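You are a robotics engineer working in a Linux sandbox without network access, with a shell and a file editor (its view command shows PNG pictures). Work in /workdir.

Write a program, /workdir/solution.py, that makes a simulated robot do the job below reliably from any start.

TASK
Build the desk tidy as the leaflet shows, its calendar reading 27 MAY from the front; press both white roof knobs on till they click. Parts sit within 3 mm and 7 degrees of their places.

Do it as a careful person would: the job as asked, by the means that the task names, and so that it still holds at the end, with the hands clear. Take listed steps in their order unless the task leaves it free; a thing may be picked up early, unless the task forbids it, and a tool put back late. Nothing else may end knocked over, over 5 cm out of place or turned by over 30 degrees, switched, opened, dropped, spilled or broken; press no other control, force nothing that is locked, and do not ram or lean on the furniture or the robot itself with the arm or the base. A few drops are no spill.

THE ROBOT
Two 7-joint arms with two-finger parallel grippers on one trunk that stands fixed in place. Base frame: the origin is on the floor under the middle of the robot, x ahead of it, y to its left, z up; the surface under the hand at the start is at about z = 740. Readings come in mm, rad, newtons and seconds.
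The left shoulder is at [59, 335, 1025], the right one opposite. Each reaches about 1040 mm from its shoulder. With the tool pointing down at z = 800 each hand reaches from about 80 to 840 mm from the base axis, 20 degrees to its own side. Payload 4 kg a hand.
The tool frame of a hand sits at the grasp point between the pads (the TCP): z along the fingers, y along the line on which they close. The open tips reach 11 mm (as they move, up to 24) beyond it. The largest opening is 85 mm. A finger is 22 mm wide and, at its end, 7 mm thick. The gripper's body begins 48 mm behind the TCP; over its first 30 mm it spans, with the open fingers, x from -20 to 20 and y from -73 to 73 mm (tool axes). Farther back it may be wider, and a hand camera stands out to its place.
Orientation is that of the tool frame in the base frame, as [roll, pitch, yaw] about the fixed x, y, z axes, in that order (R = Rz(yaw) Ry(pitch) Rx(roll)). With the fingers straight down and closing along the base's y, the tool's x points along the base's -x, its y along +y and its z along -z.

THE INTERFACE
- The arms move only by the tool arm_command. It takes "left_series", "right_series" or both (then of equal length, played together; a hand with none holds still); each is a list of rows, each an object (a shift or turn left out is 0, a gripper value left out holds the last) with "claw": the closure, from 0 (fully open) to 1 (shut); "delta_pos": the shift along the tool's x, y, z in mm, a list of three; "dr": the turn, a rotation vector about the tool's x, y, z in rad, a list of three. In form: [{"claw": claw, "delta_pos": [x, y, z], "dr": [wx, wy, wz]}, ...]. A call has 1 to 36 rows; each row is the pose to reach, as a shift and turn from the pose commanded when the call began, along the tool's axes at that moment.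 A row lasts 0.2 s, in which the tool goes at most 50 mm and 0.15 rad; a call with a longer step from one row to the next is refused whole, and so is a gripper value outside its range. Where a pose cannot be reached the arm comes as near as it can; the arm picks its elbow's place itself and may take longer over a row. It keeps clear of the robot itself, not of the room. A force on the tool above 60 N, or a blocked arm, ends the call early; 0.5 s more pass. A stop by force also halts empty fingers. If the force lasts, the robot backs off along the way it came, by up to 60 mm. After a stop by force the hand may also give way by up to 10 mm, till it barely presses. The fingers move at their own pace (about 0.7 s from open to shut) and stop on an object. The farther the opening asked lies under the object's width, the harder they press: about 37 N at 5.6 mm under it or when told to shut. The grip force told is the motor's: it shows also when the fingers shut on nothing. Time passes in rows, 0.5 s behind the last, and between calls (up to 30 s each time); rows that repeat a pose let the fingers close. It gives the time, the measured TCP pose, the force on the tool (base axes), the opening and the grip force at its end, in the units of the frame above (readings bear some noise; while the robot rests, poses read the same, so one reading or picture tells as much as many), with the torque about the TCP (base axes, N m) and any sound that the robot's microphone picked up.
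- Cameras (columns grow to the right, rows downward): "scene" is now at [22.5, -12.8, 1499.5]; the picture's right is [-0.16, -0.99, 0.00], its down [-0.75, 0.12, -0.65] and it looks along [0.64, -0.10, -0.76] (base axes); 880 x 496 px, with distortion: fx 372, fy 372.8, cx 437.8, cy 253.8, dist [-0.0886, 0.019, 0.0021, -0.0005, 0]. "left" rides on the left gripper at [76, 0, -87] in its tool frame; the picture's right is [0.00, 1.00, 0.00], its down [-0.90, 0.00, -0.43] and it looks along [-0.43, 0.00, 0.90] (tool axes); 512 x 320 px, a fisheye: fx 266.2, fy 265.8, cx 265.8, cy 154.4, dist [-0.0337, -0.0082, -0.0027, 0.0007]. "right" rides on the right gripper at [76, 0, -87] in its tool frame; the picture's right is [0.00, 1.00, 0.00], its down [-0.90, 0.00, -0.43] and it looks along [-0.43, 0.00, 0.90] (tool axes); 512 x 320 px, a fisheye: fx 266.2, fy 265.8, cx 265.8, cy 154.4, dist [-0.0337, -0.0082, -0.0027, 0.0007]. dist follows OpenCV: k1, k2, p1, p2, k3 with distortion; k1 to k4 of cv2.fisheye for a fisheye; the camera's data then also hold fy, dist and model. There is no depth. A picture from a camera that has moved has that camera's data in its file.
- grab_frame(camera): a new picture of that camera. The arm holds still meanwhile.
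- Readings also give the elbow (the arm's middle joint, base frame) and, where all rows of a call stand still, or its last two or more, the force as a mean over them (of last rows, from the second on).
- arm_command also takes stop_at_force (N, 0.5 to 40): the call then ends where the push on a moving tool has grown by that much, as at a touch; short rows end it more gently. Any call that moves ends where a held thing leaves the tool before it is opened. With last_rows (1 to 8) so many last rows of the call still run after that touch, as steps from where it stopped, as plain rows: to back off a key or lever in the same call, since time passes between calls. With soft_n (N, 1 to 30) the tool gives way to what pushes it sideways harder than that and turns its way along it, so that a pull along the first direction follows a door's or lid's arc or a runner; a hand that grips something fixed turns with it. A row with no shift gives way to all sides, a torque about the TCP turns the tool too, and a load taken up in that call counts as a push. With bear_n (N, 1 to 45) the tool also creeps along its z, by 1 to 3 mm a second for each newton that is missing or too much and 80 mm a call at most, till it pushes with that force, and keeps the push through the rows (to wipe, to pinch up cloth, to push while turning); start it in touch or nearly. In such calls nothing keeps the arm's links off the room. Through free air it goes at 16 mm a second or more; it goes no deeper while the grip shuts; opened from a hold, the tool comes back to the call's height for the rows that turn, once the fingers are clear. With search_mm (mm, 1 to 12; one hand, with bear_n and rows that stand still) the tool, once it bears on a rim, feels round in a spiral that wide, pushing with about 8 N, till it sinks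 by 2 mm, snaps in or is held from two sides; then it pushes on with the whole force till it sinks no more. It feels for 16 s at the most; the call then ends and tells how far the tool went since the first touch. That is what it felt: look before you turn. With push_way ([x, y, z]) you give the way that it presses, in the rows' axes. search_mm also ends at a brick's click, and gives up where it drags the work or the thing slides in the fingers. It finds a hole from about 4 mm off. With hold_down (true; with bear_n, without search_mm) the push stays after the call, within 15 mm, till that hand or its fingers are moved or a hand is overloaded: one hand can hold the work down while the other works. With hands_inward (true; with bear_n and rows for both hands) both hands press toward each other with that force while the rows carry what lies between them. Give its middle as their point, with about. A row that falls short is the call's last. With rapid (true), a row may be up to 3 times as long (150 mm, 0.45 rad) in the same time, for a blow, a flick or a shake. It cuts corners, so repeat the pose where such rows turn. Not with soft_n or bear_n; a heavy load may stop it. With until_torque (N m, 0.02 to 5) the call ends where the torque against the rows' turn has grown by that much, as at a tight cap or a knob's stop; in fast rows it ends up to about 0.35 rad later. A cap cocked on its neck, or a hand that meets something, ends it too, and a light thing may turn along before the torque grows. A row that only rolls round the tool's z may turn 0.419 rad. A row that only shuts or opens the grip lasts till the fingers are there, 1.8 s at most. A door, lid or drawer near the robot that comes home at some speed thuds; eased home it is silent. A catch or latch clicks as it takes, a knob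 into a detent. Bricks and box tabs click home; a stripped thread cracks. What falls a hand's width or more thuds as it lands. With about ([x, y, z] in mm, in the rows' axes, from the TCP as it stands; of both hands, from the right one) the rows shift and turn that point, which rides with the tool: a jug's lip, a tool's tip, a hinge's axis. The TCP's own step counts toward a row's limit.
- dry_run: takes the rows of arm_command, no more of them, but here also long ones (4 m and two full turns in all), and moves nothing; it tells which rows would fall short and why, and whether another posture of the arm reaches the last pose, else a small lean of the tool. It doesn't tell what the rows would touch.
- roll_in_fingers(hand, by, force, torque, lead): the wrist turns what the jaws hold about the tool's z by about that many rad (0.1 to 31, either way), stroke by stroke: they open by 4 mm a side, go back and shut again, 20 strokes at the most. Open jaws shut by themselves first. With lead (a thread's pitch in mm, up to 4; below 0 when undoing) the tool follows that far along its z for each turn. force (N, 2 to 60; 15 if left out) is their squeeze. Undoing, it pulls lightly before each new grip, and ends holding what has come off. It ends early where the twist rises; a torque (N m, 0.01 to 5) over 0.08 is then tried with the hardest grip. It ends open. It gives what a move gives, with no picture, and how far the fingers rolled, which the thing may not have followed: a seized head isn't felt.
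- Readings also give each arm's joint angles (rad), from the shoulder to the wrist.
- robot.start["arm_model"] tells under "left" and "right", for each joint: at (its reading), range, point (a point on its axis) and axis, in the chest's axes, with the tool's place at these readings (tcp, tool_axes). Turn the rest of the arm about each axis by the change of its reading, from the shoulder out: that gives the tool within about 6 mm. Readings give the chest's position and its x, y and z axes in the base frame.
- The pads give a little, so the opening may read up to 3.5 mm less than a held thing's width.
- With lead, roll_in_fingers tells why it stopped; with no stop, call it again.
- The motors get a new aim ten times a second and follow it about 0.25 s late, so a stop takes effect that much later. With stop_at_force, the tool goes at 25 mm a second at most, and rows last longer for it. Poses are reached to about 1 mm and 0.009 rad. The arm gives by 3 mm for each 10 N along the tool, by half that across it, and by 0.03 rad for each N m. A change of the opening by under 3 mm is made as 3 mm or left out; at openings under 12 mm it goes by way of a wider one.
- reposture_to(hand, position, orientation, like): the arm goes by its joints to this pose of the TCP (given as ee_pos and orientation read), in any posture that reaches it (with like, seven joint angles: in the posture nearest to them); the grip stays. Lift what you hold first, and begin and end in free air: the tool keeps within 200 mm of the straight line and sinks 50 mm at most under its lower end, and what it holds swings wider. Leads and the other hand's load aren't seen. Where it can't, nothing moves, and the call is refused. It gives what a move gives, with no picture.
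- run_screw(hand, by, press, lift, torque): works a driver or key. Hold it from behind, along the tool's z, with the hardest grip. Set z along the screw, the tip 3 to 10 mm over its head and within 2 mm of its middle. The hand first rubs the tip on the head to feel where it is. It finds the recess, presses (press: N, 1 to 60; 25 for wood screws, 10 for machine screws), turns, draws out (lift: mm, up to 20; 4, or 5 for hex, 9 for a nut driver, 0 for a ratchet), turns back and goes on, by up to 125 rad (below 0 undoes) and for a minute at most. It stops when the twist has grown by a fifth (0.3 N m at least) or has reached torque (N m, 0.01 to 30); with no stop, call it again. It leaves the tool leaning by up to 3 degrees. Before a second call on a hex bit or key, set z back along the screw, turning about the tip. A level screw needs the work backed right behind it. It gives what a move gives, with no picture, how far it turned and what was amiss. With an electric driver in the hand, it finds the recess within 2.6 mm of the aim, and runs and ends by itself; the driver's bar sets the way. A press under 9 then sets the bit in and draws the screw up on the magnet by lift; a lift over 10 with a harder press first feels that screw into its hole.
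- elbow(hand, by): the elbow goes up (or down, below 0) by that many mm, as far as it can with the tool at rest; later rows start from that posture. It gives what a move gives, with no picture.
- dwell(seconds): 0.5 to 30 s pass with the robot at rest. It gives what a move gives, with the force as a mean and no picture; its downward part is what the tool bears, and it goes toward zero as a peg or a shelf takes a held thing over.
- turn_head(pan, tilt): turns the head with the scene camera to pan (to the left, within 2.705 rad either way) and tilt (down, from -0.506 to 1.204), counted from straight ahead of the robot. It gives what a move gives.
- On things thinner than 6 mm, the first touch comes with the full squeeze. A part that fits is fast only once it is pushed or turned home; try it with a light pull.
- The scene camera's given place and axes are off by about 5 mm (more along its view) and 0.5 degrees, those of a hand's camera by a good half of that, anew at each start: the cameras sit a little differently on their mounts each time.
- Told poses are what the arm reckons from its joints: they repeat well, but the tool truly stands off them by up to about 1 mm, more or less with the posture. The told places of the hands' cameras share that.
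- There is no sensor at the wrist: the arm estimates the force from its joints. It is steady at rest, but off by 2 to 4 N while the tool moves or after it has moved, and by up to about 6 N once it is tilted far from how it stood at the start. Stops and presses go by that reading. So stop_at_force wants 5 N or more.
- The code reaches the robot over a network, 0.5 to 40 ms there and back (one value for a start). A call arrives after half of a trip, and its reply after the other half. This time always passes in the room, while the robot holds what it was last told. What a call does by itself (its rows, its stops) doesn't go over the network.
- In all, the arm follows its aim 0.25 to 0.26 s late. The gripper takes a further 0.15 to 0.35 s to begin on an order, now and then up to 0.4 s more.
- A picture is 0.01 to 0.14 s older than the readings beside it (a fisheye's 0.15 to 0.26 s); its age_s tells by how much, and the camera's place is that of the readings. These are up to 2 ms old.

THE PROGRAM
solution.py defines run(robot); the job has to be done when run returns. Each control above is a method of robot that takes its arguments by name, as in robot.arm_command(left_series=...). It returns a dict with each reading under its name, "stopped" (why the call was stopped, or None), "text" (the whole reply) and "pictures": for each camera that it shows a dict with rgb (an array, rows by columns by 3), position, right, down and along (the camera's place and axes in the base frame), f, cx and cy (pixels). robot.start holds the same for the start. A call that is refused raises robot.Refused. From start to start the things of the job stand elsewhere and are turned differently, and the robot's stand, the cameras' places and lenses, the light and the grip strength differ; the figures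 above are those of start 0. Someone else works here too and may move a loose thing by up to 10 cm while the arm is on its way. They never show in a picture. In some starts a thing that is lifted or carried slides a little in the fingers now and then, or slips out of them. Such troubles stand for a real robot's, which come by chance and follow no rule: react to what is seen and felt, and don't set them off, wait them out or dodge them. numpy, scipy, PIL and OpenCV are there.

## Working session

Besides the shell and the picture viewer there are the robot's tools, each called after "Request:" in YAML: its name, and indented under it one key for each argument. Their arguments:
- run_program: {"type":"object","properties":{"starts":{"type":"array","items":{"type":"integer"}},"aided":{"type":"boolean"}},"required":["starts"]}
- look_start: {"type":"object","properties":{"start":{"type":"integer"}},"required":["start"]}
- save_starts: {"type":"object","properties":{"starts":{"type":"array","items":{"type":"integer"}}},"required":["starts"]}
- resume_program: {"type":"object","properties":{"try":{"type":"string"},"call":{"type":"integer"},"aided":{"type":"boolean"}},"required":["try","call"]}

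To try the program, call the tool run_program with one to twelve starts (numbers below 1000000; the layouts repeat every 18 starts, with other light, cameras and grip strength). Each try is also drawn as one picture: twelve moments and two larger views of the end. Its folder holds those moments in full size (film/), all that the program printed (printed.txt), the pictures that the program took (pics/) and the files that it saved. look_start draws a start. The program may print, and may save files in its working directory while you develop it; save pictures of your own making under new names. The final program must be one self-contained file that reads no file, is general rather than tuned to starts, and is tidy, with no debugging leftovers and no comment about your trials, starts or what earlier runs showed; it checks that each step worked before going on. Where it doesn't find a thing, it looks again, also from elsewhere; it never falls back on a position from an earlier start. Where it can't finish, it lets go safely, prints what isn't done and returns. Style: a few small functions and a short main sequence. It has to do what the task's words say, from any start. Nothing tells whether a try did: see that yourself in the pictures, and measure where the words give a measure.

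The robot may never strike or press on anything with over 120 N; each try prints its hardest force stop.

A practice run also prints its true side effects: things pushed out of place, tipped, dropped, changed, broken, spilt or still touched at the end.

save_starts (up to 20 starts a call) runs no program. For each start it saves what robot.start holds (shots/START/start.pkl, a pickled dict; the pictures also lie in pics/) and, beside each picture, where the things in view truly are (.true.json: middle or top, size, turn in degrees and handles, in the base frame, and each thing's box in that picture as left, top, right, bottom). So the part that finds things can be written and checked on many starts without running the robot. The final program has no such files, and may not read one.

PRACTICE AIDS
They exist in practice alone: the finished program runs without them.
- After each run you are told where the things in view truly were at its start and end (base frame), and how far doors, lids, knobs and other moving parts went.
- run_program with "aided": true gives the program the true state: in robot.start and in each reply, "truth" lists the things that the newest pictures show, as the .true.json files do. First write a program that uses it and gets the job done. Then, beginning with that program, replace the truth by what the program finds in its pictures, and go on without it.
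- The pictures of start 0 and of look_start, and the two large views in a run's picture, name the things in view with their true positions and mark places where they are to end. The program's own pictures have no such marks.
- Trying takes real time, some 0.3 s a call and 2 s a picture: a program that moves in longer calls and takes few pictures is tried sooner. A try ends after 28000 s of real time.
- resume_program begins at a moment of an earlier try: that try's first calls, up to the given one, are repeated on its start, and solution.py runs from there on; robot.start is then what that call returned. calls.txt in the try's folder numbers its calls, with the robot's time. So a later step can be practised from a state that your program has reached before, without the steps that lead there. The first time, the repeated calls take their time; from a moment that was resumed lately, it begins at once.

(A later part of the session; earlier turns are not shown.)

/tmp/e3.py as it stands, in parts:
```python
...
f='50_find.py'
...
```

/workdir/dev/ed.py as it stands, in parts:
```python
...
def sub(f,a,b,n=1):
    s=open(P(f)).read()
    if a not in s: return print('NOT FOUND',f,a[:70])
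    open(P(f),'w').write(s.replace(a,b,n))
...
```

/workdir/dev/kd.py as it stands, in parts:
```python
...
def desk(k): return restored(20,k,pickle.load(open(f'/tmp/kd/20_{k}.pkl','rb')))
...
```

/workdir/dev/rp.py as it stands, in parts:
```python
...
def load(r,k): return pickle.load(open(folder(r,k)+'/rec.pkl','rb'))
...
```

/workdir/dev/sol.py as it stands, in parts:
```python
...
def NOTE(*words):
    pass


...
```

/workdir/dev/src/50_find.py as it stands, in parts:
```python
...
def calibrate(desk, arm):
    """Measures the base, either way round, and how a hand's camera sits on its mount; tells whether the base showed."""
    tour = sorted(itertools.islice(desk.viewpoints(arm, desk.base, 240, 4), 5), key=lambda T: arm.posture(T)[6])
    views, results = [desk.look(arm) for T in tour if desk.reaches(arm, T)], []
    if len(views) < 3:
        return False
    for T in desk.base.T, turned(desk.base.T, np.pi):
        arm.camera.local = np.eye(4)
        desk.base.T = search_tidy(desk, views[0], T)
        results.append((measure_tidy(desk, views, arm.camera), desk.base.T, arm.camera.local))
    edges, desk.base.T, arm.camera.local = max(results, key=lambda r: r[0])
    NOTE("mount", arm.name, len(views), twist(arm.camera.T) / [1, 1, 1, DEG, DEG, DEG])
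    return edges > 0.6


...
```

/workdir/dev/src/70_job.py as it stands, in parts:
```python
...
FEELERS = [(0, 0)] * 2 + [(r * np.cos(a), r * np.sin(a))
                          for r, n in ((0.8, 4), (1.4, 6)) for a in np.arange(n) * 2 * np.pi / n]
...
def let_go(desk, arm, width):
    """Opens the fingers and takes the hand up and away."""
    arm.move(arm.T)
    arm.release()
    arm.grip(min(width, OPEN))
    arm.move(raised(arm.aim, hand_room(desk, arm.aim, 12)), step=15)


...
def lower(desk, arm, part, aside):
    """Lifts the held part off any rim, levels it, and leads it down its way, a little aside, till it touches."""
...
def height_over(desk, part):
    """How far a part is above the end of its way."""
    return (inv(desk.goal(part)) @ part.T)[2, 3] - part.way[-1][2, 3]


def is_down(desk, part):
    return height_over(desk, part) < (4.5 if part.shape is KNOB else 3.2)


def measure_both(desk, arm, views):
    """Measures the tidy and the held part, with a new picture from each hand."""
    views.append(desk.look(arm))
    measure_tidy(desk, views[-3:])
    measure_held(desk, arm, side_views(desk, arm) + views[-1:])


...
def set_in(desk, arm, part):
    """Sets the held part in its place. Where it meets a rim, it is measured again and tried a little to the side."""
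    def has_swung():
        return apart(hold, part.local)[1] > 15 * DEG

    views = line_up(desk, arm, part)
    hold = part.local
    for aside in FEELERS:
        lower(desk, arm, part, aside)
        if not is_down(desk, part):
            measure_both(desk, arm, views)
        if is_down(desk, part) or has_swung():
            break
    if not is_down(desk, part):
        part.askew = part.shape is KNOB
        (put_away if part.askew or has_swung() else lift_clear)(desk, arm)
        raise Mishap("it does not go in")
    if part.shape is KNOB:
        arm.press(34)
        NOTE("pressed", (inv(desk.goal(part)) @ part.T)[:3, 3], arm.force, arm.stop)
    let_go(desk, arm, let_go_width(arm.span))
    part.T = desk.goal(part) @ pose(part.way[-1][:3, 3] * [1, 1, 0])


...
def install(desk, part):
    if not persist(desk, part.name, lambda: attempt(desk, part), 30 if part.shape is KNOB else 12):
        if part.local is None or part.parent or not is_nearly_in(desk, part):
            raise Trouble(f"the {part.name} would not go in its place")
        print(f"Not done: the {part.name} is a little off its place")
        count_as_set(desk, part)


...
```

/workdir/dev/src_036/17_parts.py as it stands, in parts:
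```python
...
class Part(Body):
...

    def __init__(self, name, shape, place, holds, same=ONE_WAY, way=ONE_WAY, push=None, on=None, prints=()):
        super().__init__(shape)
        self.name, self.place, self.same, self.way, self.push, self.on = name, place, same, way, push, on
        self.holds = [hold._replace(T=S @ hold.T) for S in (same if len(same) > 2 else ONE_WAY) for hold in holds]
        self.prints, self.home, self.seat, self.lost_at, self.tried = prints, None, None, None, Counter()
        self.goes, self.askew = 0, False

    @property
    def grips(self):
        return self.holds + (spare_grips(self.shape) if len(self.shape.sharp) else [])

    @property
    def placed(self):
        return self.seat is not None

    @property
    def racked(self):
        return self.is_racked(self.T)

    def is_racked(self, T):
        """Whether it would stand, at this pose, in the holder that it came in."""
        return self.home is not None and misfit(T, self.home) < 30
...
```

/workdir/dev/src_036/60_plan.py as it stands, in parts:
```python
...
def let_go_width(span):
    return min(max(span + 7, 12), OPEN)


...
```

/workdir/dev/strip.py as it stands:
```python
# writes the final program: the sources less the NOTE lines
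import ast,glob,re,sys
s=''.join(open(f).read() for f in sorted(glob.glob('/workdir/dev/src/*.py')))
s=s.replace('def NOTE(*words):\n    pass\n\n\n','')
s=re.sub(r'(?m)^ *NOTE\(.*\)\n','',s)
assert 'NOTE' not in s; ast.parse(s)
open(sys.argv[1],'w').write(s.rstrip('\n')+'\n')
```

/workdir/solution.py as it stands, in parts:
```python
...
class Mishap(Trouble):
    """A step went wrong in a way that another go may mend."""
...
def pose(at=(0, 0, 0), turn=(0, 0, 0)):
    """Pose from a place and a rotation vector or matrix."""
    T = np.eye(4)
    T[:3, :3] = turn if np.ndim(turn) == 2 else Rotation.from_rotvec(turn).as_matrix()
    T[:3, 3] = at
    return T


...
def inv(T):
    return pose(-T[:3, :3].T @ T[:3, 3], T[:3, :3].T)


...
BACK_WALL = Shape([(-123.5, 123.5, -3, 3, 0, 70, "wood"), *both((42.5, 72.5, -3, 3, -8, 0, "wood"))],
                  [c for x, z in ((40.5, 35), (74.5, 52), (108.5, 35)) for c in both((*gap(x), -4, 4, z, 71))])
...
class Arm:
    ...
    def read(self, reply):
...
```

View /tmp/a.png

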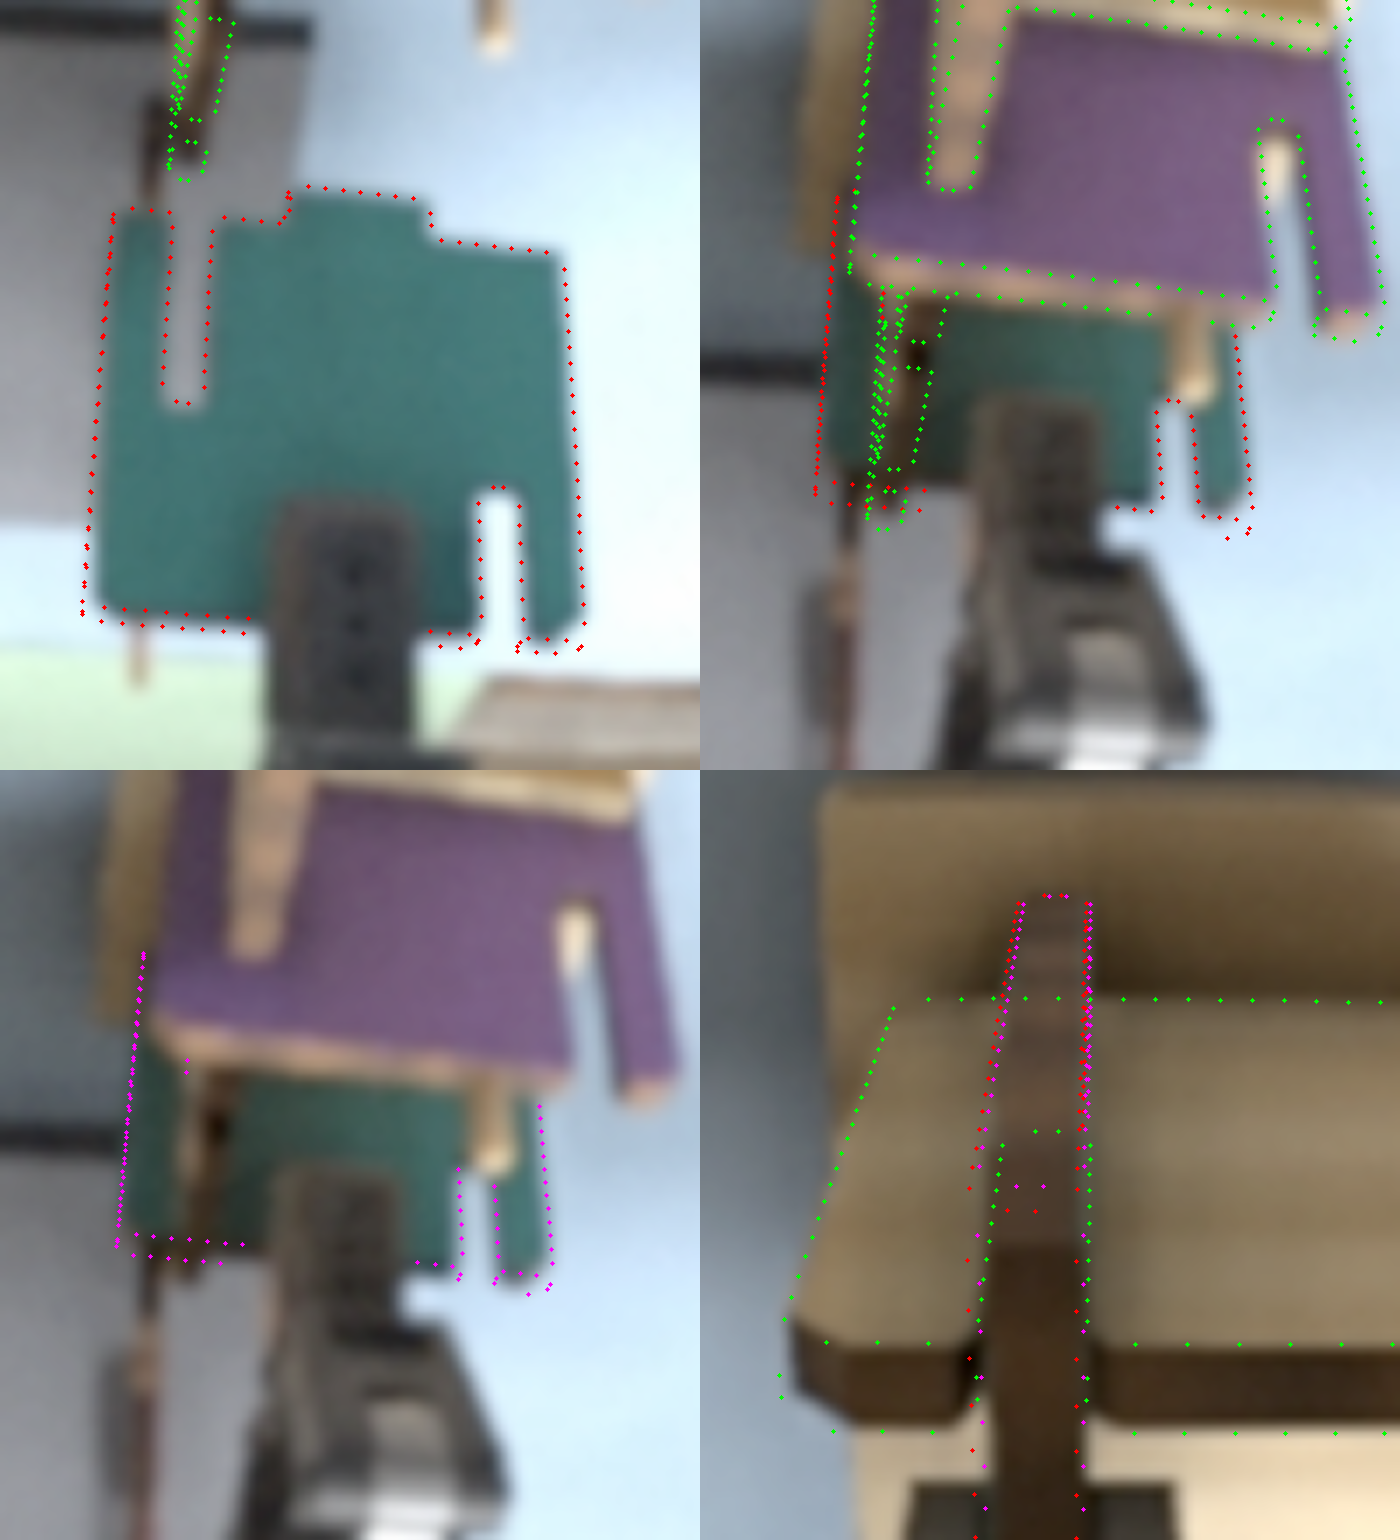

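```bash
cd /workdir/dev; cp src_036/70_job.py src/70_job.py; python - <<'E'
from ed import *
sub('src/70_job.py','''    """Sets the held part in its place. Where it meets a rim, it is measured again and tried a little to the side."""
''','''    """Sets the held part in its place. Where it meets a rim, it is measured again and tried a little to the side.

    One that interlocks and keeps stopping just short may well be home: it is let go, to be measured as it stands.
    """
''')
sub('src/70_job.py','''    for aside in FEELERS:
        lower(desk, arm, part, aside)
        if not is_down(desk, part):
            measure_both(desk, arm, views)
        if is_down(desk, part) or has_swung():
            break
''','''    for count, aside in enumerate(FEELERS, 1):
        lower(desk, arm, part, aside)
        if not is_down(desk, part):
            measure_both(desk, arm, views)
        if is_down(desk, part) or has_swung():
            break
        if part.interlocks and height_over(desk, part) < (6 if count < 4 else 12) and count > 1:
            let_go(desk, arm, let_go_width(arm.span))
            raise Mishap("it seems to stop short")
''')
sub('src/17_parts.py','''    @property
    def racked(self):''','''    @property
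    def interlocks(self):
        """Whether it slots crosswise into other parts, which hold it up even before it is home."""
        return not (self.push or self.on or self.shape is BACK_WALL)

    @property
    def racked(self):''')
sub('src/50_find.py','return edges > 0.6','return edges > 0.55')
E
cat > exp_621.py <<'E'

def experiment(desk):
    L, part = desk.arms[0], desk.parts["left end wall"]
    part.parent, part.local, L.held, L.span = L, pose([-2.3, 0, -2]) @ inv(RESUME[0]["grip"]), part, 6
    L.aim = L.T
    global line_up, measure_held
    keep = line_up, measure_held
    line_up, measure_held = (lambda *a: []), (lambda *a: None)
    try:
        set_in(desk, L, part)
    except Mishap as why:
        NOTE("MISHAP", why)
    line_up, measure_held = keep
    NOTE("believed", height_over(desk, part))
    install(desk, part)
    install(desk, desk.parts["right end wall"])
E
./build.sh; python - <<'E'
import pickle,base64
state=pickle.load(open('/tmp/state621.pkl','rb')); start=pickle.load(open('/workdir/shots/621/start.pkl','rb'))
start={a:b for a,b in start.items() if a!='truth'}; start['pictures']={c:{a:b for a,b in p.items() if a!='rgb'} for c,p in start['pictures'].items()}
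import numpy as np
state['bodies']['base'][:3,3]=[552.2,14,753]
with open('/workdir/solution.py','a') as f:
    f.write('\nimport base64\nRESUME = pickle.loads(base64.b64decode(%r))\n'%base64.b64encode(pickle.dumps((state,start))))
    f.write(open('/workdir/dev/exp_621.py').read())
E
grep -n "def let_go_width" -A6 src/60_plan.py
```

```text
7:def let_go_width(span):
8-    return min(max(span + 7, 12), OPEN)
9-
10-
11-def free_spots(desk, part):
12-    """A roomy spot on the table in front of each arm."""
13-    spots = np.mgrid[300:760:12, -500:500:12, TABLE_TOP:TABLE_TOP + 1].reshape(3, -1).T
```

Request:
resume_program:
  try: "035_start621"
  call: 245

```text
start 621: the program ran to its end; ended at 538 s after 74 calls; force stops 0; side effects: none; picture: runs/038_start621/film.png
truly, at the start (base frame, mm): desk tidy base middle [551.0, 13.0, 746.0], turned -90.0 degrees; tidy back wall middle [662.0, -5.0, 783.0], turned -96.0 degrees; tall inner wall middle [661.0, 347.0, 798.0], turned -86.0 degrees; tall inner wall middle [669.0, 221.0, 798.0], turned -86.0 degrees; end wall middle [655.0, 438.0, 783.0], turned -86.0 degrees; end wall middle [663.0, 306.0, 783.0], turned -86.0 degrees; front panel middle [565.0, 401.0, 779.0], turned 94.0 degrees; front panel middle [572.0, 301.0, 779.0], turned -86.0 degrees; pen divider middle [666.0, 262.0, 779.0], turned -86.0 degrees; pen divider middle [658.0, 394.0, 779.0], turned -86.0 degrees; little drawer middle [373.0, -62.0, 752.0], turned 46.0 degrees; calendar shelf middle [845.0, -239.0, 757.0], turned -82.0 degrees; green month bar middle [404.0, -191.0, 746.0], turned 153.0 degrees; blue month bar middle [429.0, 19.0, 746.0], turned -7.0 degrees; white month bar middle [553.0, -216.0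, 752.0], turned 156.0 degrees; pink date cube middle [684.0, -477.0, 758.0], turned -95.0 degrees
truly, at the end (base frame, mm): desk tidy base middle [551.0, 13.0, 746.0], turned -91.0 degrees; tidy back wall middle [575.0, 13.0, 784.0], turned -91.0 degrees; tall inner wall middle [550.0, 51.0, 799.0], turned -90.0 degrees; tall inner wall middle [550.0, -25.0, 799.0], turned -91.0 degrees; end wall middle [551.0, 122.0, 784.0], turned -90.0 degrees; end wall middle [549.0, -95.0, 784.0], turned -90.0 degrees; front panel middle [565.0, 401.0, 779.0], turned 94.0 degrees; front panel middle [572.0, 301.0, 779.0], turned -86.0 degrees; pen divider middle [666.0, 262.0, 779.0], turned -86.0 degrees; pen divider middle [658.0, 394.0, 779.0], turned -86.0 degrees; little drawer middle [373.0, -62.0, 752.0], turned 46.0 degrees; calendar shelf middle [845.0, -239.0, 757.0], turned -82.0 degrees; green month bar middle [404.0, -191.0, 746.0], turned 153.0 degrees; blue month bar middle [429.0, 19.0, 746.0], turned -7.0 degrees; white month bar middle [553.0, -216.0, 752.0], turned 156.0 degrees; pink date cube middle [684.0, -477.0, 758.0], turned -95.0 degrees
```

```bash
cd /workdir; cut -c1-190 runs/038_start621/log.txt
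```

```text
3@437 lower (0,0) 5.47 [-3.9  1.5  1.9] stopped in row 4 (left hand): the force on the tool changed by as much as was asked; the commanded pose now lies on the row's line, as far along as th
5@438 tidy 0.74 [0.5 0.8 0.9 0.8] [549.79  11.73 752.53] -90.17
9@441 lower (0,0) 6.07 [-0.6  2.7  2.1] stopped in row 5 (left hand): the force on the tool changed by as much as was asked; the commanded pose now lies on the row's line, as far along as th
11@442 tidy 0.73 [0.6 0.8 0.9 0.8] [549.89  11.91 752.54] -90.19
16@447 MISHAP it seems to stop short
16@447 believed 5.91
16@447 ===== left end wall
24@461 settle left end wall 0.86 0.85 0.82 [551.7  119.14 783.7 ] [-0. -0.  1.]
30@474 tidy 0.50 [0.6 0.5 0.4 0.5] [551.06  11.92 753.61] -90.82
30@474 tidy 0.50 [0.6 0.5 0.4 0.5] [551.06  11.92 753.61] -90.82
30@474 tidy 0.39 [0.4 0.4 0.4 0.4] [551.08   6.7  752.8 ] -90.80
30@474 tidy 0.49 [0.5 0.5 0.5 0.5] [551.23  15.25 752.72] -90.72
30@474 tidy 0.34 [0.4 0.3 0.3 0.3] [555.85  13.21 754.31] -90.23
30@474 tidy 0.29 [0.3 0.3 0.2 0.3] [546.19  12.19 753.75] -90.31
30@474 tidy 0.52 [0.6 0.5 0.5 0.5] [551.04  11.91 753.61] -90.84
30@474 settle left end wall 0.51 0.00 0.58 [551.74 119.23 784.27] [ 0.02 -0.    1.  ]
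30@474 ===== right end wall
36@484 settle right end wall 0.84 0.83 0.50 [662.05 302.59 782.99] [-0.16 -0.    0.99]
36@484 plan right end wall left slack 0.00 w 6 final True tilts [0. 0.]
39@490 settle right end wall 0.57 0.38 0.42 [662.16 300.94 782.81] [-0.12 -0.    0.99]
42@497 grip 6 6.00
52@507 tidy 0.78 [0.7 0.9 0.8 0.8 0.8] [548.38  12.83 751.29] -90.40
56@516 tidy 0.78 [0.7 0.9 0.8 0.8 0.8] [548.5   12.78 751.41] -90.36
58@517 held [0.2  0.72 0.72] 0.84 [ 0.14  5.49  0.81 -0.09  0.22 -1.  ]
61@519 tidy 0.79 [0.7 0.8 0.8 0.8 0.8] [548.45  12.81 751.39] -90.33
63@521 held [0.67 0.67 0.67] 0.85 [-0.  0.  0.  0.  0.  0.]
66@530 lower (0,0) 1.57 [-1.1  3.1  5.5] None
72@536 tidy 0.79 [0.7 0.8 0.8 0.9 0.8] [548.6   12.66 751.83] -90.33
74@538 SITS right end wall 0.75 [ 0.43 -1.02  1.2  -0.97 -0.06 -0.09]
74@538 END real 155.69
```

```bash
cd /workdir/dev; python - <<'E'
from ed import *
sub('src/70_job.py','''        if part.interlocks and height_over(desk, part) < (6 if count < 4 else 12) and count > 1:
''','''        if part.interlocks and count > 1 and height_over(desk, part) < (6 if count < 4 else 12):
''')
E
python strip.py /workdir/solution.py; cp -r src src_039; cp ../solution.py solution_039.py; diff solution_035.py ../solution.py; python -m pyflakes ../solution.py; awk 'length>120' ../solution.py | wc -l
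```

```text
480a481,485
>     def interlocks(self):
>         """Whether it slots crosswise into other parts, which hold it up even before it is home."""
>         return not (self.push or self.on or self.shape is BACK_WALL)
> 
>     @property
774c779
< def fit(views, bodies, free, others=(), reaches=(5, 4, 3, 2, 1.5, 1.5)):
---
> def fit(views, bodies, free, others=(), reaches=(5, 4, 3, 2, 1.5, 1.5), doubt=0.0):
777,778c782,783
<     free maps each of them to its leeway (three shifts, three turns); others only hide things.
<     Returns for each body which of its edge points in sight lie on a picture edge.
---
>     free maps each of them to its leeway (three shifts, three turns); others only hide things. Returns for each
>     body which of its edge points in sight lie on a picture edge; one in an overexposed patch counts for doubt.
800c805,806
<                 agree[body].append((strength > 0) & (np.abs(offset) < 0.8))
---
>                 burnt = (view.sample(view.pixels(points)[None], view.logs)[0] > view.top - 0.06).all(1)
>                 agree[body].append(np.maximum((strength > 0) & (np.abs(offset) < 0.8), doubt * burnt))
1625c1631,1632
<     edges = fit(views, tidy, {**free, **{part: [0.15] * 3 + [0.003] * 3 for part in tidy[1:]}}, others, (2, 1.5, 1.5))
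---
>     play = {part: [0.15] * 3 + [0.003] * 3 for part in tidy[1:]}
>     edges = fit(views, tidy, {**free, **play}, others, (2, 1.5, 1.5), doubt=0.35)
1660c1667
<     return edges > 0.6
---
>     return edges > 0.55
2177c2184,2187
<     """Sets the held part in its place. Where it meets a rim, it is measured again and tried a little to the side."""
---
>     """Sets the held part in its place. Where it meets a rim, it is measured again and tried a little to the side.
> 
>     One that interlocks and keeps stopping just short may well be home: it is let go, to be measured as it stands.
>     """
2183c2193
<     for aside in FEELERS:
---
>     for count, aside in enumerate(FEELERS, 1):
2188a2199,2201
>         if part.interlocks and count > 1 and height_over(desk, part) < (6 if count < 4 else 12):
>             let_go(desk, arm, let_go_width(arm.span))
>             raise Mishap("it seems to stop short")
0
python3.13: No module named pyflakes
```

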